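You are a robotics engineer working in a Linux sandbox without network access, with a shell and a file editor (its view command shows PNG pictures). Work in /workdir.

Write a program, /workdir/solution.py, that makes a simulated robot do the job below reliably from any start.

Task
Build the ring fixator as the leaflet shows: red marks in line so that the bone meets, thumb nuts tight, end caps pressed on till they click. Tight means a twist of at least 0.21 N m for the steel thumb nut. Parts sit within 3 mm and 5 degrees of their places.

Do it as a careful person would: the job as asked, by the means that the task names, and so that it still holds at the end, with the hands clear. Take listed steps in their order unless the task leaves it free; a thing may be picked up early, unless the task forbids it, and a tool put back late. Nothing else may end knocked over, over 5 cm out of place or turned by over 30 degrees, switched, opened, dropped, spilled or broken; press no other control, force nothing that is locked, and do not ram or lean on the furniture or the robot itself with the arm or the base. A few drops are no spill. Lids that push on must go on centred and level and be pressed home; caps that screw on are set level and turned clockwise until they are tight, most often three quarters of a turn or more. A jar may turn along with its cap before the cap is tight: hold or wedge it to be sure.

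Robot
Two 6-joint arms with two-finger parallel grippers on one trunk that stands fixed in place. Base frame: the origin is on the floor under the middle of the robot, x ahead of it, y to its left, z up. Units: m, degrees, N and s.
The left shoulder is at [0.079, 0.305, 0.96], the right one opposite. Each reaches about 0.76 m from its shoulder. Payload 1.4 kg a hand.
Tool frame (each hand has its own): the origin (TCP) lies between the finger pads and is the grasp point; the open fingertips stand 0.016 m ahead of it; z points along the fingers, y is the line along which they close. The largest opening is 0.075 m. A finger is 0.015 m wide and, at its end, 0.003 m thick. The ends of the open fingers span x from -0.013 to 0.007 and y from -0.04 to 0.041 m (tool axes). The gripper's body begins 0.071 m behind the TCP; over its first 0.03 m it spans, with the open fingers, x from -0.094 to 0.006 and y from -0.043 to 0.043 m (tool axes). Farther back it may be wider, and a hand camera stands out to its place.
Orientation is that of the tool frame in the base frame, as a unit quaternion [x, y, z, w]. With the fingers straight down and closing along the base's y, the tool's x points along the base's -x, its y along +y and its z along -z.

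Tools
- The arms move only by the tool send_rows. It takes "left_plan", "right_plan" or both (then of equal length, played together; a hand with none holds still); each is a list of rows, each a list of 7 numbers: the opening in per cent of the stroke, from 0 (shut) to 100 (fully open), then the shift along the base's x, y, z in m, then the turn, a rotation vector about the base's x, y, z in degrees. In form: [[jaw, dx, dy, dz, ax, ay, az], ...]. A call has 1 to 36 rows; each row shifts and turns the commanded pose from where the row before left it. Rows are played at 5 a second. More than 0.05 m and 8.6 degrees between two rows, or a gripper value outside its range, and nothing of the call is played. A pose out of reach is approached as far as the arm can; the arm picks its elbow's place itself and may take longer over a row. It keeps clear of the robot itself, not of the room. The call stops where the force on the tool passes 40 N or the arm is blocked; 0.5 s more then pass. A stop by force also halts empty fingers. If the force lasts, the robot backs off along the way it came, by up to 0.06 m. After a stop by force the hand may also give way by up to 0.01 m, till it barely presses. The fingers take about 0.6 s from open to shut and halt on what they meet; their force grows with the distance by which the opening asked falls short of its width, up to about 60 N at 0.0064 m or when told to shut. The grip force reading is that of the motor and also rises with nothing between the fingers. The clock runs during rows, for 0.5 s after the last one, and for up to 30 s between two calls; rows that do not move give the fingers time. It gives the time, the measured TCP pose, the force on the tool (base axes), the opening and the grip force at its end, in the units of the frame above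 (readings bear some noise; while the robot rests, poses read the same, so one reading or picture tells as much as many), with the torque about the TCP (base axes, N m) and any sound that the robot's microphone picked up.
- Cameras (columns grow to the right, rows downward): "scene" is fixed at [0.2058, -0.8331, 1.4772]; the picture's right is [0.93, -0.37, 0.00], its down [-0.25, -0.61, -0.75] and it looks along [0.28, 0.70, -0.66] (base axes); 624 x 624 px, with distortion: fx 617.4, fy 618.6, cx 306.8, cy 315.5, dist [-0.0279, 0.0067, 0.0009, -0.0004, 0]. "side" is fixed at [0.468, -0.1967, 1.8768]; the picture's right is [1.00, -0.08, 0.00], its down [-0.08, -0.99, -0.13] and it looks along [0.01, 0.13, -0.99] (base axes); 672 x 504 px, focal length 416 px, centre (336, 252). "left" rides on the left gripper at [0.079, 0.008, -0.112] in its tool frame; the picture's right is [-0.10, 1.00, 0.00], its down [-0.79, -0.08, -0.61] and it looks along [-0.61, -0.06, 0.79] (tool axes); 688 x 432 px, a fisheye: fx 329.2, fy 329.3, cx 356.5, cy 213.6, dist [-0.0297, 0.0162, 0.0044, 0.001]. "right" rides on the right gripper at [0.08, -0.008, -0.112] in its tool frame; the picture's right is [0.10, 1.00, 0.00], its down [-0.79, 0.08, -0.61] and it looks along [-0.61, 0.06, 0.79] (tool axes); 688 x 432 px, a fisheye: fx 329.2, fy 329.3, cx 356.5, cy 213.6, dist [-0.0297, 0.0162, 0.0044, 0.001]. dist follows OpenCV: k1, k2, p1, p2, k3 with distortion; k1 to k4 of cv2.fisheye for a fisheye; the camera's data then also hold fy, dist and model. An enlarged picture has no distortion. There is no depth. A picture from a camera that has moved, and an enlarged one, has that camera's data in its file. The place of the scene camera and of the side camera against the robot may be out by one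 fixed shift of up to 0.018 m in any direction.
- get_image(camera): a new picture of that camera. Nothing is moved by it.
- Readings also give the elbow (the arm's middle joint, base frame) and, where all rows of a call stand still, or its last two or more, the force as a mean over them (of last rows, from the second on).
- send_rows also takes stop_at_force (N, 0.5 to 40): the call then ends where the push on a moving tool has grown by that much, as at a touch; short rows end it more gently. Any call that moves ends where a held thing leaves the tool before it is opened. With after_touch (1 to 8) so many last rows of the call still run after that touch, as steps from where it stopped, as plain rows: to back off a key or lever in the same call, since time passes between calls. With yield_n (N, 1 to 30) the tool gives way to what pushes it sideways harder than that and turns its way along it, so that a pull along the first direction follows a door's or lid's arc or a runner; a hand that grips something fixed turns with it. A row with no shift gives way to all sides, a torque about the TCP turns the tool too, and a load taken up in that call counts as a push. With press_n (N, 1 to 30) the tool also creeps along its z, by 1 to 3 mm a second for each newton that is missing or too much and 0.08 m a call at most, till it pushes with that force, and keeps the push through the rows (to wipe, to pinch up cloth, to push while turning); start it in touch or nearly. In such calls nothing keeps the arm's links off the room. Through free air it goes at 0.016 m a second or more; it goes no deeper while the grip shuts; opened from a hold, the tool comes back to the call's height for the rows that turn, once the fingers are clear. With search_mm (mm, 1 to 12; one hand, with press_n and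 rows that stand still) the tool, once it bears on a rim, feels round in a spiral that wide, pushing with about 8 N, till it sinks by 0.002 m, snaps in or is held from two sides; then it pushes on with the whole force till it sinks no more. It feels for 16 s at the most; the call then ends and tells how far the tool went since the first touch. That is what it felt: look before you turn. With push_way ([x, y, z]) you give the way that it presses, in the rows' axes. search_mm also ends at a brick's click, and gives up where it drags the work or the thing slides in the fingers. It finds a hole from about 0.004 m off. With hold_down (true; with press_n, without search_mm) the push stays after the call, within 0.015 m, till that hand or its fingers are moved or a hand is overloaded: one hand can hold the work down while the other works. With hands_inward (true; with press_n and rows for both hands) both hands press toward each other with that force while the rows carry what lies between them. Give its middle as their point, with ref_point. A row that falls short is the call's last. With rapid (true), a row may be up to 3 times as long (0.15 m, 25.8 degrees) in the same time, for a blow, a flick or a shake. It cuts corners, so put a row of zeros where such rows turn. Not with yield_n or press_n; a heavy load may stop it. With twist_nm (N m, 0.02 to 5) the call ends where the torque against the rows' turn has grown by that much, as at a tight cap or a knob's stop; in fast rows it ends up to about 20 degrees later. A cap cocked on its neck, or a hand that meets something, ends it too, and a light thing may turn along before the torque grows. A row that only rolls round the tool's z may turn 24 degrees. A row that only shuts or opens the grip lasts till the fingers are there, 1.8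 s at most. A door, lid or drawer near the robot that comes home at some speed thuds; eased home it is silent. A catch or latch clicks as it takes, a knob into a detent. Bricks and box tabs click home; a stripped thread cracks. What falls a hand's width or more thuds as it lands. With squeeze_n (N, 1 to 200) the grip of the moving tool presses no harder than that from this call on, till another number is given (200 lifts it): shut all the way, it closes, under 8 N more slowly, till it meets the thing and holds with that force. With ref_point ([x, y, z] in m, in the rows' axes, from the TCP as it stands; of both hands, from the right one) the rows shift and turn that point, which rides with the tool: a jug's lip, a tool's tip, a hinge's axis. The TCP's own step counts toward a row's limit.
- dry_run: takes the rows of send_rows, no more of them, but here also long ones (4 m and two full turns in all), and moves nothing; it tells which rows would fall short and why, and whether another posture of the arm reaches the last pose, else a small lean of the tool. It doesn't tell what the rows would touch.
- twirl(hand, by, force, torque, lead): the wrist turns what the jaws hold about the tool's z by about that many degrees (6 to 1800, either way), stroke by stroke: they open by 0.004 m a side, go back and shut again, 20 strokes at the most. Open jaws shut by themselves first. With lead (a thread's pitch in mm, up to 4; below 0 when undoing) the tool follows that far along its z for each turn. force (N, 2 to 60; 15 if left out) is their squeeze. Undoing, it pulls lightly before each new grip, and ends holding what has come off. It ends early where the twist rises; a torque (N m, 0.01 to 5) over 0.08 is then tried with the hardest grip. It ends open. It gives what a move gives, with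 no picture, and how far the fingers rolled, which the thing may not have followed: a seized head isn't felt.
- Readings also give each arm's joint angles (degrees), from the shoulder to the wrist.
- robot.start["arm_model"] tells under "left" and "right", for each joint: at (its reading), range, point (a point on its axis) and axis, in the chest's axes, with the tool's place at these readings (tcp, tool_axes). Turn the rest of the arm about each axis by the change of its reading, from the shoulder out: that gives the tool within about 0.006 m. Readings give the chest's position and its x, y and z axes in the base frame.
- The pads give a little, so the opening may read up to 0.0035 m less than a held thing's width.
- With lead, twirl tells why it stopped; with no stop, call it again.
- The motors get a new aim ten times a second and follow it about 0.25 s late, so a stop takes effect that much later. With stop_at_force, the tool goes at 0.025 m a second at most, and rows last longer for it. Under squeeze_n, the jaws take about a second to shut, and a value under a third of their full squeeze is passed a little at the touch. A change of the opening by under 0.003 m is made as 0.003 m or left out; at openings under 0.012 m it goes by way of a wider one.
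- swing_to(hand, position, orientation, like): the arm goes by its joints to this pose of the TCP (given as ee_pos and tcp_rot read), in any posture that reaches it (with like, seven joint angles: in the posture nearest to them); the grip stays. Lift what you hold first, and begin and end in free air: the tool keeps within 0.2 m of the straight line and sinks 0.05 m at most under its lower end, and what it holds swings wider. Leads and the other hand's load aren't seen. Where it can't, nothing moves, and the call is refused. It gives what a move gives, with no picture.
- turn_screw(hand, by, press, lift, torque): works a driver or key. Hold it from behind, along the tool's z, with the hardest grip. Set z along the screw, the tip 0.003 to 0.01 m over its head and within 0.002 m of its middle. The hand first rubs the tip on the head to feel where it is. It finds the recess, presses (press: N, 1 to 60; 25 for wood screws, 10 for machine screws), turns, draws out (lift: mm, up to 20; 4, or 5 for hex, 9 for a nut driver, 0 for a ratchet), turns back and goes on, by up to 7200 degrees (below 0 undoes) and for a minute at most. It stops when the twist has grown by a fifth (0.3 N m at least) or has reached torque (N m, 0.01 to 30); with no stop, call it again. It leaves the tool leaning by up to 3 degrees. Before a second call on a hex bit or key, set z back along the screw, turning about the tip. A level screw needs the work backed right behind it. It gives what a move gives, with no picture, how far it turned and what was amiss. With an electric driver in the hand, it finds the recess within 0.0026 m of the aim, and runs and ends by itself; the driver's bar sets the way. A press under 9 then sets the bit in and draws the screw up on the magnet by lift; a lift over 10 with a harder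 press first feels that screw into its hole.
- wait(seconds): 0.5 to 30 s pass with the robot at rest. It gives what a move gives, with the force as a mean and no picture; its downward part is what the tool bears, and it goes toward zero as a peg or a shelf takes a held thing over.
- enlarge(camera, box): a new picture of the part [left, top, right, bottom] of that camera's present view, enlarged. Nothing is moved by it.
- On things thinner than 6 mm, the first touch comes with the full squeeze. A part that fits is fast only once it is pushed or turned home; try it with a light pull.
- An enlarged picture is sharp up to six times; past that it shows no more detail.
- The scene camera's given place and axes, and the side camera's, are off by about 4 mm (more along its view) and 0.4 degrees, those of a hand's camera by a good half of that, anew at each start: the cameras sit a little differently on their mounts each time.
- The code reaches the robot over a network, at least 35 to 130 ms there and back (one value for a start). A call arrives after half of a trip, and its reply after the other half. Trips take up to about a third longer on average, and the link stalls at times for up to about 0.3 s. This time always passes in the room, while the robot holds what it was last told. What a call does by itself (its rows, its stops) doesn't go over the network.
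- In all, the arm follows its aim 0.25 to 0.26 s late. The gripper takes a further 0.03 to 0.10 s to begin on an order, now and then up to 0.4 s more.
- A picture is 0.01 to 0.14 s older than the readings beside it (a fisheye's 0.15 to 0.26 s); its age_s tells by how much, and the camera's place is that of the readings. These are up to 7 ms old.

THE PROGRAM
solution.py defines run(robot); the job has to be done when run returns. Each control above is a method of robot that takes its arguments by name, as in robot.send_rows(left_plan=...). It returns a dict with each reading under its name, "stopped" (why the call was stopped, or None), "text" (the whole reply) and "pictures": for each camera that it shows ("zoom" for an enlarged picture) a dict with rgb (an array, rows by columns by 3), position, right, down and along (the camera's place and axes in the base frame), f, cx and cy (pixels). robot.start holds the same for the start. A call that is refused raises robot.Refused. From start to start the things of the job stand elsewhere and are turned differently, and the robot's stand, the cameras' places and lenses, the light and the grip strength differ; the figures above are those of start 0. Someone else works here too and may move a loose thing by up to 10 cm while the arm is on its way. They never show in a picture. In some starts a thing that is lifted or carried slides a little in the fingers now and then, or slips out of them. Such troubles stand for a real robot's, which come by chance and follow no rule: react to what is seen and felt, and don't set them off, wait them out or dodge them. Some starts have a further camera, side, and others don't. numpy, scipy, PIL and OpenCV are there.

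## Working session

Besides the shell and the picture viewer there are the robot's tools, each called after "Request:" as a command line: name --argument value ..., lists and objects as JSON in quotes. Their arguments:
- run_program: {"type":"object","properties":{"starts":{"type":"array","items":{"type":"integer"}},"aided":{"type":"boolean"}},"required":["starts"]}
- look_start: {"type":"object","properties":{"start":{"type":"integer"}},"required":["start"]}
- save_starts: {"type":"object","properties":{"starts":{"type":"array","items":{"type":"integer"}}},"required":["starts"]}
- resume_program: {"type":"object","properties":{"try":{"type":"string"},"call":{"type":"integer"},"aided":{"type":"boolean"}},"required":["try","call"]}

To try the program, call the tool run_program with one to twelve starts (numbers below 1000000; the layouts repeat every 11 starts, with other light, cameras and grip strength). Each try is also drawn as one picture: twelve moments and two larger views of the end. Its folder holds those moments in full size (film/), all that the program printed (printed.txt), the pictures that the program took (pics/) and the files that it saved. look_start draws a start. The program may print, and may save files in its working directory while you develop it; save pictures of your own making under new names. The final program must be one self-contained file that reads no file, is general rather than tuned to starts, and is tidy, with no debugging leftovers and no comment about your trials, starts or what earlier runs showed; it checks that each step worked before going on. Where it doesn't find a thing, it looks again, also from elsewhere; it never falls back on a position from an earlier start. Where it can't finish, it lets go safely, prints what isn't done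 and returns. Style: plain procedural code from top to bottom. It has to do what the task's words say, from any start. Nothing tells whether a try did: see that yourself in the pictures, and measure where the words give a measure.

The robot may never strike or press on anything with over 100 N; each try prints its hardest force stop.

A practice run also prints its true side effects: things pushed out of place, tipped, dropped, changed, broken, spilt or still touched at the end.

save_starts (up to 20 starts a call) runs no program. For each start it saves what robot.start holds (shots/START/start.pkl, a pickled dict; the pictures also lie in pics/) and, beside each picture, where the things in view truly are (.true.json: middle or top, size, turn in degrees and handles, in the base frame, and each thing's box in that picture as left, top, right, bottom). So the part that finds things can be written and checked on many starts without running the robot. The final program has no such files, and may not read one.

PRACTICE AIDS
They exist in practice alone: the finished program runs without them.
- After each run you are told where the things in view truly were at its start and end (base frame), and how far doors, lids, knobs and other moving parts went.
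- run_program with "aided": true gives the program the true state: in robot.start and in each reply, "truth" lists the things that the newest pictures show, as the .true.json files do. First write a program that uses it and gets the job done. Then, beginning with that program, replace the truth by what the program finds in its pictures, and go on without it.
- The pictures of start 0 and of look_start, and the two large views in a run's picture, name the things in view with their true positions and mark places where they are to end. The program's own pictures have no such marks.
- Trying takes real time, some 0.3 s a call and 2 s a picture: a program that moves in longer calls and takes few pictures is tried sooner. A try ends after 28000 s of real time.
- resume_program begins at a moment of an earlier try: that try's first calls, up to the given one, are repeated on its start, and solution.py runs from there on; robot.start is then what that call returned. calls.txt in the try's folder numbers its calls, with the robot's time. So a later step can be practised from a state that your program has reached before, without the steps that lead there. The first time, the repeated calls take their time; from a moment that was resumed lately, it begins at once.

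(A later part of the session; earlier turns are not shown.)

```bash
cd /workdir && cat src/40_move.py src/50_plan.py src/55_models.py
```

```text
# ---------------------------------------------------------------- moving

def play(job, arm, poses, **options):
    """Sends the hand through these poses (as they are to read), one to a row."""
    rows, last = [], arm['aim']
    for T in poses:
        turn = logr(T[:3, :3] @ last[:3, :3].T) / DEG
        rows.append(np.r_[np.clip(100 * arm['jaw'] / STROKE, 0, 100), T[:3, 3] - last[:3, 3], turn].tolist())
        last = T
    lag = arm['read'][:3, 3] - arm['aim'][:3, 3]
    for T in poses[:-1]:
        if np.linalg.norm(T[:3, 3] - last[:3, 3]) > 0.008:
            follow_slack(arm, shifted(T, lag))
    for i in range(0, len(rows), 36):
        reply = take_readings(job, job['robot'].send_rows(**{arm['hand'] + '_plan': rows[i:i + 36]}, **options))
        if reply['stopped'] or any('out of reach' in key for key in reply):
            arm['aim'] = arm['read']
            return dict(reply, stopped=reply['stopped'] or 'out of reach')
    arm['aim'] = last
    return reply


def between(A, B, k):
    return pose(rotv(k * logr(B[:3, :3] @ A[:3, :3].T)) @ A[:3, :3], A[:3, 3] + k * (B[:3, 3] - A[:3, 3]))


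def paced(path, step):
    """The path cut into rows of at most that length, gentler at both ends."""
    gaps = [max(np.linalg.norm(B[:3, 3] - A[:3, 3]) / step, np.linalg.norm(logr(B[:3, :3] @ A[:3, :3].T)) / (7.5 * DEG), 1e-6)
            for A, B in zip(path, path[1:])]
    along = np.r_[0, np.cumsum(gaps)]
    sizes = np.ones(1) if along[-1] < 0.5 else np.r_[0.5, np.ones(int(np.ceil(max(along[-1] - 1, 0)))), 0.5]
    marks = np.interp(np.cumsum(sizes) / sizes.sum() * along[-1], along, np.arange(len(path)))
    return [between(path[i], path[i + 1], m - i) for m in marks for i in [min(int(m), len(path) - 2)]]


def command(arm, T, force=np.zeros(3), torque=np.zeros(3)):
    """What to ask for, so that the tool comes to the true pose T, or, held up there, pushes its load with that force and torque."""
    q = ik(arm, read_for(arm, T))
    read, points, axes = chain(arm, q)
    point = apply(read, GRIP_POINT if arm['held'] is None else arm['held'][:3, 3])
    return fk(arm, q + arm['trim'] + (np.cross(axes, point - points) @ (force + arm['weight'] * UP) + axes @ torque) / STIFFNESS)


def glide(job, arm, T, step=0.02, rest=1, **options):
    """Moves the tool straight to the true pose T."""
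    goal = command(arm, T)
    return play(job, arm, paced([arm['aim'], goal], step) + [goal] * rest, **options)


def approach(job, arm, T):
    """Comes down to the true pose T, always from the same side, so that the joints' play and friction come out alike each time."""
    aside = np.cross(UP, unit((T[:3, 3] - arm['root']) * [1, 1, 0])) * arm['side']
    goal = command(dict(arm, slack=arm['side']), T)
    steps = [shifted(goal, s * aside + z * UP) for s, z in ((0.0035, 0.008), (0.002, 0.006), (0.0007, 0.004), (0, 0.002), (0, 0))]
    return play(job, arm, paced([arm['aim'], steps[0]], 0.012) + steps)


def settle(job, arm, T, across=0.0007, along=0.001, tries=4):
    """Approaches T, and trims the command until the tool rests there, within these bounds sideways and in height."""
    point = GRIP_POINT if arm['held'] is None else arm['held'][:3, 3]
    for _ in range(tries):
        approach(job, arm, T)
        off = apply(T, point) - apply(tool(arm), point)
        if np.hypot(*off[:2]) < across and abs(off[2]) < along:
            return True
        arm['trim'] = np.clip(arm['trim'] + 0.8 * (ik(arm, T) - ik(arm, tool(arm))), -TRIM_LIMIT, TRIM_LIMIT)
    return False


def set_jaw(job, arm, width, rows=3, **options):
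    arm['jaw'] = width
    return play(job, arm, [arm['aim']] * rows, **options)


def reachable(arm, T):
    """The commanded pose T, drawn in as far as the arm needs."""
    inward = unit((arm['root'] - T[:3, 3]) * [1, 1, 0])
    for _ in range(80):
        q = ik(arm, T)
        if q[2] > JOINT_RANGE[0, 2] + 3 * DEG and q[3] < JOINT_RANGE[1, 3]:
            break
        T = shifted(T, 0.002 * inward)
    return fk(arm, np.clip(q, *JOINT_RANGE))


def headroom(job, arm, T):
    """How far the tool has to rise from T for the hand and its load to pass over the rods."""
    lowest = min(apply(T, np.vstack(gripper_blocks(OPEN) + CAMERA_BLOCKS))[:, 2].min(), T[2, 3] - arm['load_depth'])
    return max(0, job['table'] + ROD_TOP + 0.022 - lowest)


def travel(job, arm, T, rest=1):
    """Takes the tool up, across and down to the true pose T."""
    goal = reachable(arm, command(arm, T))
    up, down = ([reachable(arm, shifted(P, UP * z)) for z in np.linspace(0, headroom(job, arm, true_pose(arm, P)), 7)]
                for P in (arm['aim'], goal))
    qa, qb = ik(arm, up[-1]), ik(arm, down[-1])
    across = []
    for k in np.linspace(0, 1, 25):
        P = fk(arm, qa + k * (qb - qa))
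        across.append(reachable(arm, shifted(P, UP * max(0, (1 - k) * up[-1][2, 3] + k * down[-1][2, 3] - P[2, 3]))))
    reply = play(job, arm, paced([arm['aim']] + up[1:] + across + down[::-1], 0.035) + [goal] * rest)
    if reply['stopped']:
        raise Unfinished('the %s arm was stopped on its way (%s)' % (arm['hand'], reply['stopped']))


def park(job, arm):
    heading = arm['side'] * 70 * DEG
    T = grip_pose(arm['root'] + polar(0.3, heading, 0.03), heading, 15 * DEG)
    if np.linalg.norm(tool(arm)[:3, 3] - T[:3, 3]) > 0.05:
        travel(job, arm, T, rest=0)


# ---------------------------------------------------------------- room for the hand

CAMERA_BLOCKS = [np.array([[0.088, y, -0.123] + rotv([0, -37 * DEG, 0]) @ [x, 0, z]
                           for x in (-0.013, 0.013) for y in (-0.021, 0.021) for z in (-0.014, 0.014)]),
                 np.array([[x, y + s * x / 10, z] for x in (-0.016, 0.088) for y, s in ((-0.006, -1), (0.006, 1)) for z in (-0.11, -0.128)])]
CELL, MAP_ORIGIN, MAP_SHAPE = 0.002, np.array([-0.25, -0.1]), (160, 101)
HEADINGS = np.arange(-150, 151, 3) * DEG
TILTS = np.arange(15, 56, 5) * DEG
GAPE, EASE = 0.014, 0.007
UNDERSIDES = {}


def underside(tilt, opening):
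    """A map of how high the hand's underside is over its grip point, with a margin all round; heading along the first axis."""
    key = round(tilt, 3), round(opening, 3)
    if key not in UNDERSIDES:
        cells = MAP_ORIGIN + CELL * np.indices(MAP_SHAPE).reshape(2, -1).T
        heights = np.ones(len(cells))
        for block in gripper_blocks(opening) + CAMERA_BLOCKS:
            planes = ConvexHull(apply(grip_pose(np.zeros(3), 0.0, tilt + 1e-3) @ twist([0, 0, 0, 1e-3, 0, 0]), block)).equations
            z = -(cells @ planes[:, :2].T + planes[:, 3] - 0.001) / np.where(np.abs(planes[:, 2]) < 1e-9, 1e-9, planes[:, 2])
            low, high = z[:, planes[:, 2] <= -1e-9].max(1), z[:, planes[:, 2] > -1e-9].min(1)
            heights = np.where(low <= high, np.minimum(heights, low), heights)
        heights = cv2.erode(heights.reshape(MAP_SHAPE), cv2.getStructuringElement(cv2.MORPH_ELLIPSE, (3, 3)))
        UNDERSIDES[key] = np.pad(heights[1:-1, 1:-1] - 0.002, 1, constant_values=1)
    return UNDERSIDES[key]


def disc(centre, r, top, r_in=0.0):
    """Points that cover the top of a disc or ring."""
    radii = np.linspace(r_in, r, int((r - r_in) / 0.007) + 2)
    return np.vstack([polar(s, np.linspace(0, 2 * np.pi, int(s * 1400) + 2), top) for s in radii]) + centre


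def tops(thing):
    kind, p = thing['kind'], thing['pose'][:3, 3]
    part = PARTS[kind]
    if 'ring' in kind:
        bolts = apply(thing['pose'], polar(0.06, np.array(part['bolts']) * DEG))
        return np.vstack([disc(p, 0.07, RING_T, 0.05), disc(p, part['width'] / 2, part['height'])] + [disc(b, 0.005, 0.0115) for b in bolts])
    return disc(p, part['r'], part['height'])


def obstacles(job, but=None):
    """Points on the tops of everything that stands on the table."""
    base = job['base']
    points = [disc(p, ROD_R, ROD_TOP) for p in apply(base, RODS)] + [disc(base[:3, 3], 0.071, BASE_RING_Z + 0.006, 0.05)]
    points += [tops(thing) for thing in job['things'] if thing is not but]
    points += [disc(p, 0.075, 0, 0.045) for p in job['stands']]
    return np.vstack(points)


def lowest_grip(job, p, headings, tilt, opening, points):
    """For each heading, how low the grip point may come over the place p."""
    d = points[np.hypot(*(points - p)[:, :2].T) < 0.26] - np.r_[p[:2], 0]
    d = np.vstack([d, [0, 0, -9]])
    c, s = np.cos(headings)[:, None], np.sin(headings)[:, None]
    i = np.clip(np.rint((c * d[:, 0] + s * d[:, 1] - MAP_ORIGIN[0]) / CELL).astype(int), 0, MAP_SHAPE[0] - 1)
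    j = np.clip(np.rint((c * d[:, 1] - s * d[:, 0] - MAP_ORIGIN[1]) / CELL).astype(int), 0, MAP_SHAPE[1] - 1)
    under = underside(tilt, opening)
    return np.maximum((d[:, 2] - under[i, j]).max(1), job['table'] + TRAY_T - under[:90].min())


def reach(arm, p, headings, tilt, rise):
    """The arm's least leeway on the way from p up by rise, for each heading, its joint offsets allowed for."""
    least = np.inf
    for z in (0, rise):
        q = ik(arm, grip_pose(p + UP * z, headings, tilt))
        q = q - arm['errors'][:6] * (q[..., 2:3] > ELBOW_STRAIGHT + 1e-6)
        least = np.minimum(least, np.minimum(q - JOINT_RANGE[0], JOINT_RANGE[1] - q).min(-1))
    return least


def seat_of(job, kind, rod):
    """The pose in which a part is to end; rings have no rod of their own."""
    return job['base'] @ upright((0 if rod is None else RODS[rod]) + UP * PARTS[kind]['seat'])


def strain(leeways):
    return np.where(leeways > 0, 2 * np.maximum(15 - leeways / DEG, 0) - 0.03 * np.minimum(leeways / DEG, 40), np.inf)


def cramped(free):
    """A cost for headings that lie next to blocked ones."""
    return sum(1.0 - np.minimum(np.roll(free, k), np.roll(free, -k)) for k in (1, 2, 3))


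def picking_costs(job, arm, thing, tilt, points):
    part = PARTS[thing['kind']]
    p = apply(thing['pose'], UP * part['grip'])
    free = lowest_grip(job, p, HEADINGS, tilt, part['width'] + GAPE, points) <= p[2]
    return np.where(free, strain(reach(arm, p, HEADINGS, tilt, 0.04)) + cramped(free), np.inf)


def placing_costs(job, arm, kind, rod, tilt, points):
    """For each heading: its cost, and how far above its seat the part has to be let go."""
    part = PARTS[kind]
    p = apply(seat_of(job, kind, rod), UP * part['grip'])
    drops = np.maximum(lowest_grip(job, p, HEADINGS, tilt, part['width'] + EASE, points) - p[2], 0)
    travel_on_rod = ROD_TOP - part['seat']
    costs = strain(reach(arm, p, HEADINGS, tilt, travel_on_rod + 0.015)) + part['care'] * drops + cramped(drops < drops.min() + 0.01)
    return np.where(drops < max(travel_on_rod - 0.02, 1e-4), costs, np.inf), drops


def choose(job, things, rod):
    """The easiest way to bring one of these things to its place with one hand, or None."""
    best = dict(cost=np.inf)
    for thing in things:
        points = obstacles(job, thing)
        for tilt in TILTS:
            for arm in job['arms'].values():
                picks = picking_costs(job, arm, thing, tilt, points)
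                places, drops = placing_costs(job, arm, thing['kind'], rod, tilt, points)
                if rod is None:
                    turn = wrap(yaw_of(thing['pose']) - yaw_of(job['base']))
                    picks = np.nan_to_num(np.interp(HEADINGS + turn, HEADINGS, picks), nan=np.inf, posinf=np.inf)
                    i = j = np.argmin(picks + places)
                else:
                    i, j, turn = picks.argmin(), places.argmin(), 0
                cost = picks[i] + places[j] + 0.15 * abs(tilt / DEG - 35)
                if cost < best['cost']:
                    best = dict(cost=cost, thing=thing, arm=arm, tilt=tilt, pick=HEADINGS[i] + turn, place=HEADINGS[j], drop=drops[j])
    return best if best['cost'] < np.inf else None


# ---------------------------------------------------------------- the parts' edges

def circle(r, z, n, centre=np.zeros(3), eye=None, side=1, least=0.0):
    """With an eye, only the arc whose outer (side 1) or inner (side -1) wall faces it."""
    a = (np.arange(n) + 0.5) * 2 * np.pi / n
    X = centre + polar(r, a, z)
    keep = slice(None) if eye is None else side * ((eye - X) * polar(1, a)).sum(1) > least * np.linalg.norm(eye - X, axis=1)
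    return X[keep], polar(1, a + np.pi / 2)[keep]


def segment(a, b, n):
    a, b = np.asarray(a, float), np.asarray(b, float)
    return a + ((np.arange(n) + 0.5) / n)[:, None] * (b - a), np.tile(unit(b - a), (n, 1))


def join(parts):
    return np.vstack([p[0] for p in parts]), np.vstack([p[1] for p in parts])


def flanks(r, z0, z1, n, eye, centre=np.zeros(3)):
    d = eye - centre
    toward, aside = np.arctan2(d[1], d[0]), np.arccos(min(r / np.hypot(d[0], d[1]), 1))
    return join([segment(centre + polar(r, a, z0), centre + polar(r, a, z1), n) for a in (toward - aside, toward + aside)])


def tube(r, z0, z1, eye, bore=0.0):
    parts = [flanks(r, z0, z1, max(6, int((z1 - z0) / 0.0012)), eye)]
    for z, facing in ((z0, eye[2] < z0), (z1, eye[2] > z1)):
        parts.append(circle(r, z, 40, eye=None if facing else eye))
    if bore and eye[2] > z1 + 0.1 * np.linalg.norm(eye):
        parts.append(circle(bore, z1, 20))
    return join(parts)


def ring_edges(eye, z=RING_T):
    """z: the height of the ring's upper face."""
    parts = []
    for r, side in ((0.07, 1), (0.0499, -1)):
        parts += [circle(r, z, 120), circle(r, z - RING_T, 120, eye=eye, side=side, least=0.2)]
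    for a in range(15, 360, 15):
        if a % 90 and a not in (30, 150, 210, 330):
            parts.append(circle(0.0037 if a % 120 == 0 else 0.00172, z, 8, polar(0.06, a * DEG)))
    parts += [segment([-0.051, y, z], [-0.069, y, z], 10) for y in (-0.007, 0.007)]
    return join(parts)


def rod_edges(eye, rod, above=BASE_RING_Z):
    parts = [flanks(ROD_R, above, ROD_TOP - 0.001, max(6, int((ROD_TOP - above) / 0.003)), eye, rod),
             circle(0.002, ROD_TOP, 12, rod, None if eye[2] > ROD_TOP else eye)]
    if above < THREAD_Z:
        parts.append(circle(ROD_R, THREAD_Z, 16, rod, eye))
    return join(parts)


def base_edges(eye):
    corners = np.array([[1, 1, 1], [-1, 1, 1], [-1, -1, 1], [1, -1, 1]]) * [0.0838, 0.0892, 0.0115]
    return join([ring_edges(eye, BASE_RING_Z)] + [segment(corners[i], corners[i - 1], 20) for i in range(4)]
                + [rod_edges(eye, rod) for rod in RODS])


def knurl(r, z, eye=None):
    """The zigzag round a thumb nut; with an eye, only its near side."""
    corners = polar(r * np.where(np.arange(49) % 2, 0.946, 1), np.arange(49) * np.pi / 24, z)
    X, along = join([segment(a, b, 2) for a, b in zip(corners, corners[1:])])
    keep = slice(None) if eye is None else X @ unit(eye * [1, 1, 0]) > 0.3 * r
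    return X[keep], along[keep]


def nut_edges(eye):
    toward, aside = np.arctan2(eye[1], eye[0]), np.arccos(min(0.014 / np.hypot(eye[0], eye[1]), 1))
    teeth = [np.round((toward + side * aside) / TOOTH) * TOOTH for side in (-1, 1)]
    parts = [knurl(0.014, 0.0055, eye), knurl(0.014, 0.0145, eye)] + [segment(polar(0.014, a, 0.0055), polar(0.014, a, 0.0145), 12) for a in teeth]
    if eye[2] > 0.015 + 0.06 * np.linalg.norm(eye):
        parts += [knurl(0.0135, 0.015), circle(0.00316, 0.015, 24)]
    return join(parts)


def cap_edges(eye):
    return join([flanks(0.007, 0, 0.013, 14, eye), circle(0.007, 0, 40, eye=eye), circle(0.007, 0.013, 40, eye=eye),
                 circle(0.004, 0.016, 24, eye=None if eye[2] > 0.016 else eye)])


def part_edges(kind):
    part = PARTS[kind]
    special = {'blue ring': ring_edges, 'gold ring': ring_edges, 'thumb nut': nut_edges, 'end cap': cap_edges}
    return special.get(kind, lambda eye: tube(part['r'], 0, part['height'], eye, 0.00435))
```

```bash
cd /workdir && cat src/60_vis.py src/65_find.py
```

```text
# ---------------------------------------------------------------- laying a model's edges on a picture
# A model is a function of the eye's place (in the model's axes) that gives points on its visible edges and their directions.

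def image_edges(pic, C, edges):
    """The usable edge points of a model at C (in the camera's axes), their pixels and their normals there."""
    X, along = edges(inv(C)[:3, 3])
    uv = to_pixels(pic, apply(C, X))
    d = to_pixels(pic, apply(C, X + 1e-4 * along)) - uv
    d /= np.linalg.norm(d, axis=1)[:, None] + 1e-12
    keep = inside(pic, uv) & (apply(C, X)[:, 2] > 0.02) & (sample(pic['covered'], uv) == 0)
    return X[keep], uv[keep], np.c_[-d[keep, 1], d[keep, 0]]


def nearest_edges(pic, uv, normals, half):
    """How far along each normal the likeliest edge within half pixels lies, and how strong it is."""
    steps = np.arange(-half - 2, half + 3)
    along = np.c_[normals[:, 1], -normals[:, 0]]
    profile = sum(sample(pic['soft'], (uv + k * along)[:, None] + steps[:, None] * normals[:, None]) for k in range(-2, 3))
    slope = np.linalg.norm(profile[:, 2:] - profile[:, :-2], axis=2) / 10
    a, b, c = slope[:, :-2], slope[:, 1:-1], slope[:, 2:]
    offsets = steps[2:-2] + np.clip(0.5 * (a - c) / np.minimum(a - 2 * b + c, -1e-9), -1, 1)
    score = np.where((b >= a) & (b > c) & (b > 0.004), np.sqrt(b) * np.exp(-0.5 * (offsets / (0.6 * half)) ** 2), 0)
    i, k = np.arange(len(uv)), score.argmax(1)
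    return offsets[i, k], np.where(score[i, k] > 0, b[i, k], 0)


def fit(pics, T, edges, spread, halves=(12, 8, 5, 3, 2, 2), prior=None):
    """Refines the model's pose T, which is known to within spread of prior; also gives the share of its edges that were met."""
    prior, stiff = T if prior is None else prior, np.asarray(spread, float) ** -2
    for half in halves:
        rows = [np.zeros((0, 8))]
        for pic in pics:
            C = inv(pic['pose']) @ T
            X, uv, normals = image_edges(pic, C, edges)
            if len(X):
                moves = [((to_pixels(pic, apply(C @ twist(e), X)) - uv) * normals).sum(1) / 1e-5 for e in np.eye(6) * 1e-5]
                rows.append(np.stack(moves + list(nearest_edges(pic, uv, normals, half)), 1))
        rows = np.vstack(rows)
        if len(rows) < 12:
            return T, 0.0
        J, off, strength, x = rows[:, :6], rows[:, 6], rows[:, 7], np.zeros(6)
        for scale in np.maximum(half * np.array([1, 0.6, 0.4, 0.3]), 0.6):
            w = np.minimum(strength / 0.015, 1) / (1 + ((off - J @ x) / scale) ** 2) ** 2 / (1 + half / 3)
            x = np.linalg.solve(J.T @ (J * w[:, None]) + np.diag(stiff), J.T @ (w * off) + stiff * untwist(inv(T) @ prior))
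        T = T @ twist(x)
    return T, np.mean((strength > 0) & (np.abs(off - J @ x) < 1.2))


def edge_field(image, floor=0.01):
    """The direction of the edge at each pixel as a doubled angle, of length one where the edge is clear."""
    gx, gy = cv2.Sobel(image, -1, 1, 0, scale=0.125), cv2.Sobel(image, -1, 0, 1, scale=0.125)
    xx, yy, xy = (gx * gx).sum(2), (gy * gy).sum(2), (gx * gy).sum(2)
    return cv2.GaussianBlur(np.dstack([xx - yy, 2 * xy]), (0, 0), 1) / (cv2.GaussianBlur(xx + yy, (0, 0), 1)[..., None] + floor ** 2)


def slide(pic, T, edges, reach, scales=(1,), blur=1.5):
    """Shifts the model across the picture, by up to reach pixels, to where its edges agree best; also gives that agreement."""
    C = inv(pic['pose']) @ T
    X, uv, normals = image_edges(pic, C, edges)
    if len(X) < 12:
        return T, 0.0
    if 'field' not in pic:
        pic['field'] = edge_field(pic['soft']) * (pic['covered'] == 0)[..., None]
    pad, size = reach + 120, 2 * reach + 1
    field = cv2.copyMakeBorder(cv2.GaussianBlur(pic['field'], (0, 0), blur), pad, pad, pad, pad, cv2.BORDER_CONSTANT)
    doubled = np.float32(np.c_[normals[:, 0] ** 2 - normals[:, 1] ** 2, 2 * normals[:, 0] * normals[:, 1]])
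    middle = apply(C, X.mean(0))
    centre, best = to_pixels(pic, middle), (-np.inf,)
    for scale in scales:
        corners = np.rint(centre + (uv - centre) * scale).astype(int) + pad - reach
        scores = sum(field[v:v + size, u:u + size] @ d for (u, v), d in zip(corners, doubled)) / len(uv)
        best = max(best, (scores.max(), scale) + np.unravel_index(scores.argmax(), scores.shape))
    score, scale, v, u = best
    moved = middle
    for _ in range(4):
        miss = centre + [u - reach, v - reach] - to_pixels(pic, moved)
        moved = unit(moved + np.r_[miss, 0] * moved[2] / pic['f']) * np.linalg.norm(middle) / scale
    return pic['pose'] @ shifted(C, moved - middle), score


def top_view(pic, centre, half, cell):
    """The picture as seen from above on the level plane through centre: the places, their colours and which are in view."""
    axis = np.arange(-half, half + cell / 2, cell)
    X = centre + np.stack(np.meshgrid(axis, axis, 0), -1)[:, :, 0]
    C = apply(inv(pic['pose']), X)
    uv = to_pixels(pic, C)
    return X, sample(pic['soft'], uv), inside(pic, uv) & (C[..., 2] > 0.03) & (sample(pic['covered'], uv) == 0)


def colour_names(soft):
    """For colours taken from a picture's smoothed copy: which are red, orange, gold, green, blue, dark or pale."""
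    hsv = cv2.cvtColor(np.float32(soft ** 2 - 0.02).clip(0, 1).reshape(-1, 1, 3), cv2.COLOR_RGB2HSV).reshape(soft.shape)
    hue, rich, light = hsv[..., 0], hsv[..., 1], hsv[..., 2]
    return dict(red=((hue < 15) | (hue > 330)) & (rich > 0.33) & (light > 0.3),
                orange=(hue > 16) & (hue < 45) & (rich > 0.55) & (light > 0.35),
                gold=(hue > 34) & (hue < 70) & (rich > 0.25) & (light > 0.35),
                green=(hue > 105) & (hue < 175) & (rich > 0.4) & (light > 0.1),
                blue=(hue > 185) & (hue < 250) & (rich > 0.33) & (light > 0.25),
                grey=(rich < 0.25) & (light < 0.8) | (light < 0.2))


# ---------------------------------------------------------------- finding the base and learning the arms' errors

def view_pose(target, heading, steep, distance, below, roll=0.0):
    """A tool pose from which the camera looks down at target at that steepness and sees it so far below the fingers."""
    R = grip_pose(np.zeros(3), heading, (90 - steep + below - 37.6) * DEG)[:3, :3] @ turns(2, roll * DEG)
    eye = target - distance * polar(np.cos(steep * DEG), heading, -np.sin(steep * DEG))
    return pose(R, eye - R @ [0.079, 0, -0.112])


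def bearing(arm, p):
    return np.arctan2(*(p - arm['root'])[1::-1])


def find_ring(pic, colour, centre, half, scales):
    """The best ring of that colour on the level plane through centre: its upper face's pose, turned by its red mark, or None."""
    cell = 0.002
    X, view, seen = top_view(pic, centre, half, cell)
    names = colour_names(view)
    field = edge_field(view, 0.02) * cv2.erode(np.uint8(seen), np.ones((5, 5)))[..., None]
    x, y = np.meshgrid(*[np.arange(-48, 49) * cell] * 2)
    r, a, best = np.hypot(x, y), np.arctan2(y, x), (0.25, None)
    for scale in scales:
        rims = sum(np.exp(-0.5 * ((r - scale * s) / 0.0025) ** 2) for s in (0.05, 0.07))
        band = np.float32(np.abs(r - scale * 0.06) < 0.007)
        edges = sum(cv2.filter2D(field[..., i], -1, np.float32(rims * f(2 * a) / rims.sum())) for i, f in enumerate((np.cos, np.sin)))
        scores = edges * cv2.filter2D(np.float32(names[colour] & seen), -1, band / band.sum())
        i = np.unravel_index(scores.argmax(), scores.shape)
        if scores[i] > best[0]:
            best = scores[i], X[i], scale
    if best[1] is None:
        return None
    _, middle, scale = best
    mark = X[names['red'] & seen & (np.abs(np.linalg.norm(X - middle, axis=2) - scale * 0.06) < 0.012)]
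    if len(mark) < 8:
        return None
    away = middle - np.median(mark, axis=0)
    eye = pic['pose'][:3, 3]
    return upright(eye + (middle - eye) / scale, np.arctan2(away[1], away[0]))


def base_outline(base):
    return apply(base, np.vstack([polar(0.085, np.arange(8) * np.pi / 4, 0.02), RODS + UP * ROD_TOP]))


def sight_base(pic, guess, reach):
    """The bare base's pose as this picture shows it, or None."""
    found, _ = slide(pic, guess, base_edges, reach, (0.96, 0.98, 1, 1.02, 1.04), 2.5)
    found, share = fit([pic], found, base_edges, [0.01] * 3 + [0.05] * 3, (24, 16, 12, 12, 8, 8, 5, 3, 2, 2))
    return found if share > 0.6 else None


def learn_errors(job, arm, sightings, base_is_known):
    """Fits the arm's errors, and if need be the base's place, to sightings: (reading, slack, base in the camera's axes)."""
    guess = job['base']

    def base_of(x):
        return guess if base_is_known else guess @ upright(x[25:28], x[28])

    def misses(x):
        rows = []
        for read, slack, seen in sightings:
            trial = dict(arm, errors=x[:25], slack=slack)
            rows.append(untwist(inv(true_pose(trial, read)) @ base_of(x) @ inv(seen) @ inv(mount(trial))))
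        rows = np.array(rows) / ([0.0003] * 3 + [0.0015] * 3)
        rows /= (1 + (rows ** 2).sum(1, keepdims=True) / 60) ** 0.25
        return np.r_[rows.ravel(), (x[:25] - ERROR_MEAN) / ERROR_SPREAD, x[25:] / 0.1]

    x = least_squares(misses, np.r_[arm['errors'], np.zeros(4)], x_scale=0.001, max_nfev=15).x
    arm['errors'], job['base'] = x[:25], base_of(x)
    job['table'] = job['base'][2, 3]


def search_base(job, arm):
    """Looks over the table until the base shows, and gives its rough pose as the hand's camera has it."""
    for x, y in ((0.52, 0.04), (0.52, 0.25), (0.52, -0.2), (0.64, 0.0), (0.42, 0.0)):
        target = np.array([x, y, TABLE_GUESS + BASE_RING_Z])
        travel(job, arm, view_pose(target, 0.6 * bearing(arm, target), 55, 0.44, 16))
        ring = find_ring(photo(job, arm), 'grey', target, 0.36, (0.88, 0.94, 1, 1.06, 1.12))
        if ring is not None:
            return shifted(ring, -UP * BASE_RING_Z)
    raise Unfinished('the base is not in sight')


def calibrate(job, arm):
    """Looks at the base from all sides, and learns from that where the hand and its camera truly are."""
    base_is_known, sightings = job['base'] is not None, []
    if not base_is_known:
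        job['base'] = search_base(job, arm)
    for aside, steep, distance, below, roll in CALIBRATION_VIEWS:
        target = apply(job['base'], UP * 0.06)
        views = (view_pose(target, bearing(arm, target) + aside * DEG, steep, distance + back, below, roll) for back in np.arange(0, 0.2, 0.02))
        view = next((T for T in views if leeway(arm, T) > 8 * DEG), None)
        if view is None:
            continue
        travel(job, arm, shifted(view, UP * headroom(job, arm, view)), rest=2)
        guess = job['base']
        if len(sightings) < 2:
            ring = find_ring(photo(job, arm), 'grey', apply(guess, UP * BASE_RING_Z), 0.16, (0.92, 0.96, 1, 1.04, 1.08))
            guess = guess if ring is None else shifted(ring, -UP * BASE_RING_Z)
        pic = photo(job, arm, base_outline(guess))
        found = sight_base(pic, guess, 50)
        if found is not None:
            sightings.append((pic['read'], arm['slack'], inv(pic['pose']) @ found))
            learn_errors(job, arm, sightings, base_is_known)
    if len(sightings) < 5:
        raise Unfinished('the base could not be seen well enough')
    arm['doubt'], arm['sightings'] = 0.012, sightings
```

```bash
cd /workdir && cat src/70_handle.py dbg.py xp.py d.py e10.py e11.py build.py
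```

```text
# ---------------------------------------------------------------- picking up

def outline_of(T, r, z0, z1):
    return apply(T, np.vstack([polar(r, np.arange(8) * np.pi / 4, z) for z in (z0, z1)]))


def blocks_of(kind, T):
    """A part as convex blocks, a little larger than it is."""
    part = PARTS[kind]
    if 'ring' not in kind:
        return [outline_of(T, part['r'] + 0.002, -0.001, part['height'])]
    cuts = [[polar(r, a, z) for r in (0.0485, 0.072) for z in (-0.0005, RING_T + 0.0005)] for a in np.arange(25) * np.pi / 12]
    return [apply(T, a + b) for a, b in zip(cuts, cuts[1:])] + [outline_of(T, part['width'] / 2 + 0.002, -part['hang'], part['height'])]


def picture_of(job, arm, kind, T, margin):
    part = PARTS[kind]
    return photo(job, arm, outline_of(T, part['r'] + margin, -margin, part['height'] + margin))


def free_turn(kind, spread):
    return spread if 'ring' in kind or kind == 'thumb nut' else 1e-4


def locate(job, arm, thing, margin):
    """Measures a standing thing's place anew, if it is within margin of where it was last seen."""
    kind, edges = thing['kind'], part_edges(thing['kind'])
    pic = picture_of(job, arm, kind, thing['pose'], margin)
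    pixels = pic['f'] * margin / np.linalg.norm(thing['pose'][:3, 3] - pic['pose'][:3, 3])
    starts = [thing['pose'] @ upright([0, 0, 0], k * TOOTH / 4) for k in range(4 if kind == 'thumb nut' else 1)]
    T, _ = max((slide(pic, T, edges, int(min(pixels, 110)), (0.94, 0.96, 0.98, 1, 1.02, 1.04, 1.06)) for T in starts), key=lambda found: found[1])
    T, share = fit([pic], T, edges, [0.005] * 3 + [0.01, 0.01, free_turn(kind, 0.05)], (8, 5, 5, 3, 2, 2))
    note('locate', pic, job, T, edges, share, T[:3, 3] - thing['pose'][:3, 3])
    if share > 0.6:
        thing['pose'] = upright(T[:3, 3], yaw_of(T))
    return share > 0.6


def check_hold(job, arm, kind):
    """Measures how the part sits in the fingers; False if it is not seen there."""
    edges, held = part_edges(kind), arm['held']
    pic = picture_of(job, arm, kind, tool(arm) @ held, 0.007)
    pic['covered'][:] = 0
    cover(pic, [apply(pic['tool'], b) for b in gripper_blocks(arm['opening'] - 0.003)[:-1]])
    best = None, 0.55
    for pitch in (0, -4, 4, -9, 9):
        T = pic['tool'] @ upright(GRIP_POINT) @ twist([0, 0, 0, 0, pitch * DEG, 0]) @ upright(-GRIP_POINT) @ held
        T, _ = slide(pic, T, edges, int(pic['f'] * 0.05), (0.98, 0.99, 1, 1.01, 1.02))
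        T, share = fit([pic], T, edges, [0.002] * 3 + [0.03, 0.03, free_turn(kind, 0.05)], (8, 8, 5, 3, 2, 2))
        best = max(best, (T, share - 0.004 * abs(pitch)), key=lambda found: found[1])
        if share > 0.88:
            break
    note('hold', pic, job, T if best[0] is None else best[0], edges, best[1], untwist(inv(held) @ inv(pic['tool']) @ (T if best[0] is None else best[0])))
    if best[0] is not None:
        arm['held'] = inv(pic['tool']) @ best[0]
    return best[0] is not None


def pick_up(job, way):
    arm, thing = way['arm'], way['thing']
    part = PARTS[thing['kind']]

    def grip():
        return grip_pose(apply(thing['pose'], UP * part['grip']), way['pick'], way['tilt'])

    arm['jaw'] = part['width'] + GAPE + 0.006
    travel(job, arm, shifted(grip(), UP * 0.04), rest=2)
    if not locate(job, arm, thing, 0.012):
        return False
    arm['jaw'] = part['width'] + GAPE
    settle(job, arm, grip(), 0.001, 0.001)
    if not locate(job, arm, thing, 0.005):
        return False
    if np.linalg.norm(apply(tool(arm), GRIP_POINT) - apply(grip(), GRIP_POINT)) > 0.0018:
        settle(job, arm, grip(), 0.001, 0.001)
    held = inv(tool(arm)) @ thing['pose']
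    held[1, 3] -= apply(held, UP * part['grip'])[1]
    set_jaw(job, arm, 0, 1)
    print('  opening', arm['opening'], 'grip point', mm(apply(held, UP * part['grip'])))
    arm.update(held=held, weight=part.get('weight', 0.1), load_depth=part['grip'] + part['hang'] + 0.008)
    glide(job, arm, shifted(grip(), UP * (0.025 + part['hang'])), 0.012, rest=0)
    return True


# ---------------------------------------------------------------- putting on the rods

def frame_edges(job):
    """The model of what still shows of the rods."""
    tops = [max([BASE_RING_Z] + [PARTS[t['kind']]['seat'] + (RING_T if t['rod'] is None else PARTS[t['kind']]['height'])
                                for t in job['things'] if t['placed'] and t['rod'] in (None, rod)]) for rod in range(3)]
    return lambda eye: join([rod_edges(eye, p, top) for p, top in zip(RODS, tops) if top < ROD_TOP - 0.005])


def sight_rods(job, arm, kind):
    """The fixator's pose as the hand's camera has it just now, or None."""
    edges = frame_edges(job)
    pic = photo(job, arm, apply(job['base'], np.vstack([RODS + UP * z for z in (0.13, ROD_TOP)])), 20)
    cover(pic, blocks_of(kind, pic['tool'] @ arm['held']))
    T, _ = slide(pic, job['base'], edges, 20, (0.98, 1, 1.02))
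    T, share = fit([pic], T, edges, [0.003] * 3 + [0.002] * 3)
    note('rods', pic, job, T, edges, share, apply(T, UP * ROD_TOP) - apply(job['base'], UP * ROD_TOP))
    return T if share > 0.55 else None


def line_up(job, way, rod):
    """Brings the held part just over the tip of its rod; gives the part's pose for when it is level with that tip."""
    arm, kind = way['arm'], way['thing']['kind']
    place = UP * ROD_TOP + (0 if rod is None else RODS[rod])
    yaw = 0 if rod is None else yaw_of(way['thing']['pose']) + way['place'] - way['pick'] - yaw_of(job['base'])
    mouth = job['base'] @ upright(place, yaw)
    travel(job, arm, shifted(mouth, UP * 0.014) @ inv(arm['held']), rest=2)
    if not check_hold(job, arm, kind):
        return None
    for _ in range(3):
        settle(job, arm, shifted(mouth, UP * 0.004) @ inv(arm['held']), 0.0008, 0.002, 3)
        seen = sight_rods(job, arm, kind)
        if seen is None:
            return None
        mouth = seen @ upright(place, yaw)
        off = inv(mouth) @ tool(arm) @ arm['held']
        print('  off', pp(off))
        if np.hypot(*off[:2, 3]) + (rod is None) * 0.06 * abs(yaw_of(off)) < 0.0009:
            break
    return mouth


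def depth_on(arm, mouth):
    """Where the held part is, seen from the rod's tip."""
    return (tool(arm) @ arm['held'])[:3, 3] - mouth[:3, 3]


def push_down(arm, mouth, d, force):
    return command(arm, shifted(mouth, d) @ inv(arm['held']), -UP * force)


def find_hole(job, arm, mouth, deep):
    """Presses the part lightly on the tip, and circles if need be, until it has sunk that deep."""
    play(job, arm, [push_down(arm, mouth, UP * z, f) for z, f in ((0.002, 0), (0, 0), (-0.001, 0.6), (-0.001, 1.2), (-0.001, 1.8), (-0.001, 1.8))])
    print('  pressed', mm(depth_on(arm, mouth)))
    for radius in (0.0012, 0.002, 0.0028, 0.0036):
        if depth_on(arm, mouth)[2] < -deep:
            return True
        play(job, arm, [push_down(arm, mouth, polar(radius, a, -0.001), 2.5) for a in np.arange(1, 13) * np.pi / 6])
        print('  circled', mm(depth_on(arm, mouth)))
    return depth_on(arm, mouth)[2] < -deep


def slide_down(job, arm, mouth, depth):
    """Guides the part down its rod, step by step as it follows."""
    line, stalls = depth_on(arm, mouth) * [1, 1, 0], 0
    while stalls < 2:
        z = depth_on(arm, mouth)[2]
        if z < 0.001 - depth:
            break
        step = min(0.016, depth + z)
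        play(job, arm, [push_down(arm, mouth, line + UP * (z - k * step), 0.6) for k in (0.25, 0.5, 0.75, 1)])
        stalls = stalls + 1 if z - depth_on(arm, mouth)[2] < 0.25 * step else 0
    print('  slid', mm(depth_on(arm, mouth)), 'of', mm(depth), st(arm))
    return -depth_on(arm, mouth)[2]


def let_go(job, arm, width):
    """Eases the hand's push, opens and goes up."""
    T = tool(arm)
    glide(job, arm, T, rest=0)
    set_jaw(job, arm, width, 4)
    arm.update(held=None, weight=0.0, load_depth=0.0)
    glide(job, arm, shifted(T, UP * max(0.01, job['table'] + ROD_TOP + 0.025 - T[2, 3])), 0.015, rest=0)
import pickle, time, copy, traceback
from PIL import Image
np.set_printoptions(precision=4, suppress=True, linewidth=200)
DBG = dict(n=0, log=[], npic=0, clock=0)
class Spy:
    def __init__(s, robot): s._r = robot; s.start = robot.start; s.Refused = robot.Refused
    def __getattr__(s, name):
        f = getattr(s._r, name)
        def call(**kw):
            r = f(**kw); DBG['n'] += 1; DBG['clock'] = r.get('clock', DBG['clock'])
            DBG['log'].append((DBG['n'], name, kw, {k: v for k, v in r.items() if k not in ('pictures',)}))
            if 'truth' in r: DBG['truth'] = r['truth']
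            if r.get('stopped'): print('  [%d] stopped: %s' % (DBG['n'], r['stopped']))
            for l in r.get('text', '').split('\n'):
                if l.split(':')[0] not in r and l.strip() and 'joints allow' not in l and name not in ('get_image', 'enlarge'): print('  [%d] %s' % (DBG['n'], l[:200]))
            for k in r:
                if 'sound' in k or 'heard' in k or 'reach' in k: print('  [%d] %s: %s' % (DBG['n'], k, r[k]))
            return r
        return call
def slim(job):
    j = {k: v for k, v in job.items() if k != 'robot'}; j = copy.deepcopy(j)
    for a in j['arms'].values(): a['lens'] = dict(a['lens'], rgb=np.zeros((432, 688, 0), np.uint8))
    return j
def keep(pic, tag, job=None, **extra):
    pickle.dump(({k: v for k, v in pic.items() if k not in ('soft', 'field')}, slim(job) if job else None, extra), open('p_%s.pkl' % tag, 'wb'))
    Image.fromarray(pic['rgb']).save('p_%s.png' % tag, compress_level=1)
    return pic
def checkpoint(job, tag):
    pickle.dump((DBG['n'], slim(job)), open('ck_%s.pkl' % tag, 'wb')); print('checkpoint', tag, 'call', DBG['n'], 'clock', DBG['clock'])
def save_log(): pickle.dump(DBG['log'], open('log.pkl', 'wb'))
KIND={'short spacer':'short spacer','long spacer':'long spacer','blue fixator ring':'blue ring','gold fixator ring':'gold ring','steel collar':'collar','steel thumb nut':'thumb nut','end cap':'end cap'}
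def truth_things(tr):
    out=[]; base=None
    for t in tr:
        c=np.array(t['centre'])
        if t['name']=='fixator base': base=upright([c[0],c[1],t['foot_top_z'][0]],(t['yaw']+90)*DEG); continue
        if t['name'] not in KIND: continue
        k=KIND[t['name']]; z=t['foot_top_z'][0]+PARTS[k]['hang']
        out.append(dict(kind=k,pose=upright([c[0],c[1],z],(t['yaw']+90)*DEG),placed=False,rod=None))
    for k in ('thumb nut','end cap'):
        L=[t for t in out if t['kind']==k]; C=[t for t in out if t['kind']=='collar']
        if len(L)==2 and len(C)==3: out.append(dict(kind=k,pose=shifted(L[1]['pose'],C[2]['pose'][:3,3]-C[1]['pose'][:3,3]),placed=False,rod=None))
    return base,out
def calib_report(job, arm):
    rows = np.array([untwist(inv(true_pose(dict(arm, slack=sl), read)) @ job['base'] @ inv(C) @ inv(mount(arm))) for read, sl, C in arm['sightings']])
    x = arm['errors']
    print(arm['hand'], len(rows), 'rms', (rows.std(0) * ([1000] * 3 + [57.3] * 3)).round(2), 'off', (x[:6] / DEG).round(1), 'cam', (x[18:21] * 1000).round(1), 'base', job['base'][:3, 3], round(yaw_of(job['base']) / DEG, 2))
def restore(robot, f):
    n, job = pickle.load(open(f, 'rb')); job['robot'] = Spy(robot); DBG['n'] = n
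    for a in job['arms'].values(): a['lens'] = dict(a['lens'], rgb=np.zeros((432, 688, 3), np.uint8)); a.setdefault('weight', 0.0); a['trim'] = a['trim'] if len(a['trim']) == 6 else np.zeros(6)
    return job
def things_from_truth(job, tr):
    B, things = truth_things(tr); M = job['base'] @ inv(B)
    for t in things: t['pose'] = M @ t['pose']
    job['things'] = things; job['stands'] = [t['pose'][:3, 3].copy() for t in things if 'ring' in t['kind']]
def mm(v): return (np.asarray(v) * 1000).round(1)
def pp(T): x = untwist(T); return '%s mm %s deg' % (mm(x[:3]), (x[3:] / DEG).round(1))
def lean(T): return round(np.arccos(np.clip(T[2, 2], -1, 1)) / DEG, 1)
def st(arm): return 'F %s Tq %s op %.1f' % (arm['force'], arm['torque'], arm['opening'] * 1000)
def replay(robot, ck, logf, upto):
    """job from a checkpoint, with aims and readings carried on to call upto"""
    job = restore(robot, ck)
    for n, name, kw, rep in pickle.load(open(logf, 'rb')):
        if DBG['n'] < n <= upto and name == 'send_rows':
            for h, arm in job['arms'].items():
                for row in kw.get(h + '_plan', []):
                    A = arm['aim']; arm['aim'] = pose(rotv(np.array(row[4:]) * DEG) @ A[:3, :3], A[:3, 3] + row[1:4]); arm['jaw'] = row[0] / 100 * STROKE
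            take_readings(job, rep)
    DBG['n'] = upto
    return job
def note(tag, pic, job, T, edges, share, d):
    DBG['npic'] += 1; name = '%03d_%s' % (DBG['n'], tag)
    keep(pic, name, job, T=T)
    im = pic['rgb'].copy(); X, uv, n = image_edges(pic, inv(pic['pose']) @ T, edges)
    for u, v in uv: cv2.circle(im, (int(round(u * 16)), int(round(v * 16))), 14, (255, 0, 255), -1, cv2.LINE_AA, 4)
    Image.fromarray(im).save('p_%s.png' % name, compress_level=1)
    print('  %s share %.2f d %s' % (name, share, mm(d[:3])), (d[3:] / DEG).round(1) if len(d) > 3 else '')
def bias_probe(job, way, rod, mouth, depth):
    arm, kind = way['arm'], way['thing']['kind']; place = UP * ROD_TOP + (0 if rod is None else RODS[rod])
    d = polar(1, way['place']); line = depth_on(arm, mouth) * [1, 1, 0]; z = depth_on(arm, mouth)[2]
    for f in (1.5, -1.5):
        play(job, arm, [command(arm, shifted(mouth, line + UP * z) @ inv(arm['held']), d * f * k) for k in (0.5, 1, 1)])
        check_hold(job, arm, kind); seen = sight_rods(job, arm, kind)
        o = (tool(arm) @ arm['held'])[:3, 3] - apply(seen, place)
        print('  PROBE %+.1f N: by readings %.2f, by camera depth %.2f lat %.2f z %.1f' % (f, depth_on(arm, mouth) @ d * 1e3, o @ d * 1e3, o @ np.cross(UP, d) * 1e3, o[2] * 1e3))
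    play(job, arm, [push_down(arm, mouth, line + UP * z, 0)])
import build,pickle,json,glob,time,os
exec(compile(build.source(),'all.py','exec')); open('/workdir/all.py','w').write(build.source())
from mont import mont
from PIL import Image
np.set_printoptions(precision=4, suppress=True, linewidth=200)
def load(f): return pickle.load(open(f,'rb'))
class Fake: pass
KIND={'short spacer':'short spacer','long spacer':'long spacer','blue fixator ring':'blue ring','gold fixator ring':'gold ring','steel collar':'collar','steel thumb nut':'thumb nut','end cap':'end cap'}
def truth_things(tr):
    out=[]; base=None
    for t in tr:
        c=np.array(t['centre'])
        if t['name']=='fixator base': base=upright([c[0],c[1],t['foot_top_z'][0]],(t['yaw']+90)*DEG); continue
        if t['name'] not in KIND: continue
        k=KIND[t['name']]; z=t['foot_top_z'][0]+PARTS[k]['hang']
        out.append(dict(kind=k,pose=upright([c[0],c[1],z],(t['yaw']+90)*DEG),placed=False,rod=None))
    for k in ('thumb nut','end cap'):
        L=[t for t in out if t['kind']==k]; C=[t for t in out if t['kind']=='collar']
        if len(L)==2 and len(C)==3: out.append(dict(kind=k,pose=shifted(L[1]['pose'],C[2]['pose'][:3,3]-C[1]['pose'][:3,3]),placed=False,rod=None))
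    return base,out
def truth_job(s):
    r=Fake(); r.start=load('shots/%d/start.pkl'%s); job=new_job(r); best=[]
    for f in glob.glob('shots/%d/pics/*.true.json'%s):
        t=json.load(open(f))['things']
        if len(t)>len(best): best=t
    job['base'],job['things']=truth_things(best); job['table']=0.74
    job['stands']=[t['pose'][:3,3].copy() for t in job['things'] if 'ring' in t['kind']]
    return job
def lp(f):
    pic,job,extra=load(f)
    pic['soft']=cv2.GaussianBlur(np.sqrt(pic['rgb'].astype(np.float32)/255+0.02),(0,0),0.8)
    return pic,job,extra
def draw(pic,T,edges,im=None,col=(255,0,255),k=1):
    im=cv2.resize(pic['rgb'],None,fx=k,fy=k,interpolation=cv2.INTER_CUBIC) if im is None else im
    X,uv,n=image_edges(pic,inv(pic['pose'])@T,edges)
    for u,v in uv: cv2.circle(im,(int(round(((u+.5)*k-.5)*16)),int(round(((v+.5)*k-.5)*16))),14,col,-1,cv2.LINE_AA,4)
    return im
def outline(pic,im=None):
    im=pic['rgb'].copy() if im is None else im
    cv2.drawContours(im,cv2.findContours(pic['covered'],cv2.RETR_LIST,cv2.CHAIN_APPROX_NONE)[0],-1,(0,255,255),1); return im
def grid(ims,cols,f='tmp/m.png',scale=1):
    h=max(i.shape[0] for i in ims); w=max(i.shape[1] for i in ims); rows=-(-len(ims)//cols)
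    o=np.zeros((rows*h,cols*w,3),np.uint8)
    for k,i in enumerate(ims): o[k//cols*h:k//cols*h+i.shape[0],k%cols*w:k%cols*w+i.shape[1]]=i
    if scale!=1: o=cv2.resize(o,None,fx=scale,fy=scale,interpolation=cv2.INTER_AREA)
    Image.fromarray(o).save(f)
def unsoft(v): return np.uint8(np.clip(v**2-0.02,0,1)*255)
def run(robot):
    job = restore(robot, '/workdir/runs/015_start7/ck_short_spacer.pkl'); L, R = job['arms']['left'], job['arms']['right']
    try:
        for kind in ('blue ring', 'long spacer', 'gold ring', 'collar'):
            part = PARTS[kind]
            for rod in ([None] if 'ring' in kind else range(3)):
                way = choose(job, [t for t in job['things'] if t['kind'] == kind and not t['placed']], rod); arm = way['arm']
                print(kind, rod, arm['hand'], np.round([way['tilt'] / DEG, way['pick'] / DEG, way['place'] / DEG, way['drop'] * 1000]))
                park(job, R if arm is L else L)
                assert pick_up(job, way)
                mouth = line_up(job, way, rod)
                assert find_hole(job, arm, mouth, 0.004)
                if rod in (None, 0):
                    if 'spacer' in kind: slide_down(job, arm, mouth, 0.01)
                    bias_probe(job, way, rod, mouth, 0.01)
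                slide_down(job, arm, mouth, ROD_TOP - part['seat'] - way['drop'])
                let_go(job, arm, part['width'] + EASE)
                way['thing'].update(placed=True, rod=rod, pose=seat_of(job, kind, rod))
            checkpoint(job, kind.replace(' ', '_'))
    except Exception: traceback.print_exc()
    save_log()
def run(robot):
    job = restore(robot, '/workdir/runs/017_start7/ck_collar.pkl'); L, R = job['arms']['left'], job['arms']['right']
    try:
        kind = 'thumb nut'; part = PARTS[kind]; rod = 2
        way = choose(job, [t for t in job['things'] if t['kind'] == kind and not t['placed']], rod); arm = way['arm']
        way['place'] = 40 * DEG
        print(kind, rod, arm['hand'], np.round([way['tilt'] / DEG, way['pick'] / DEG, way['place'] / DEG, way['drop'] * 1000]))
        pts = obstacles(job, way['thing']); c, dr = placing_costs(job, arm, kind, rod, way['tilt'], pts); print('range', HEADINGS[c < 20] / DEG)
        assert pick_up(job, way)
        t = apply(job['base'], RODS[rod] + UP * 0.165)
        travel(job, L, view_pose(t, -75 * DEG, 20, 0.33, 20))
        mouth = line_up(job, way, rod)
        job['mouth'] = mouth; checkpoint(job, 'nut')
        watch = lambda tag: keep(photo(job, L, outline_of(upright(t), 0.02, -0.03, 0.03)), tag)
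        watch('w0')
        play(job, arm, [push_down(arm, mouth, UP * z, f) for z, f in ((0.002, 0), (0, 0), (-0.001, 0.6), (-0.001, 1.2), (-0.001, 1.8), (-0.001, 1.8))])
        print('pressed', mm(depth_on(arm, mouth)), st(arm)); watch('w1')
        for f in (3, 5):
            play(job, arm, [push_down(arm, mouth, UP * depth_on(arm, mouth)[2], f)] * 3); print('pressed', f, mm(depth_on(arm, mouth)), st(arm))
        watch('w2')
        for i in range(3):
            z = depth_on(arm, mouth)[2]
            play(job, arm, [push_down(arm, mouth @ upright([0, 0, 0], -a * DEG), UP * z, 3) for a in 24 * i + np.array([6, 12, 18, 24])])
            print('turned', pp(inv(mouth) @ tool(arm) @ arm['held']), st(arm))
        watch('w3')
        z = depth_on(arm, mouth)[2]
        play(job, arm, [push_down(arm, mouth @ upright([0, 0, 0], -72 * DEG), UP * z, f) for f in (1, -1, -2, -2)]); print('pulled', mm(depth_on(arm, mouth)), st(arm))
        watch('w4')
    except Exception: traceback.print_exc()
    save_log()
import glob,sys
def source(extra=(), skip=()):
    fs=[f for f in sorted(glob.glob('/workdir/src/[0-9]*.py')) if not any(s in f for s in skip)]
    return ''.join(open(f).read() for f in fs)+''.join('\n\n'+open('/workdir/'+e).read() for e in extra)
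if __name__=='__main__':
    open('/workdir/solution.py','w').write(source(sys.argv[1:]))
```

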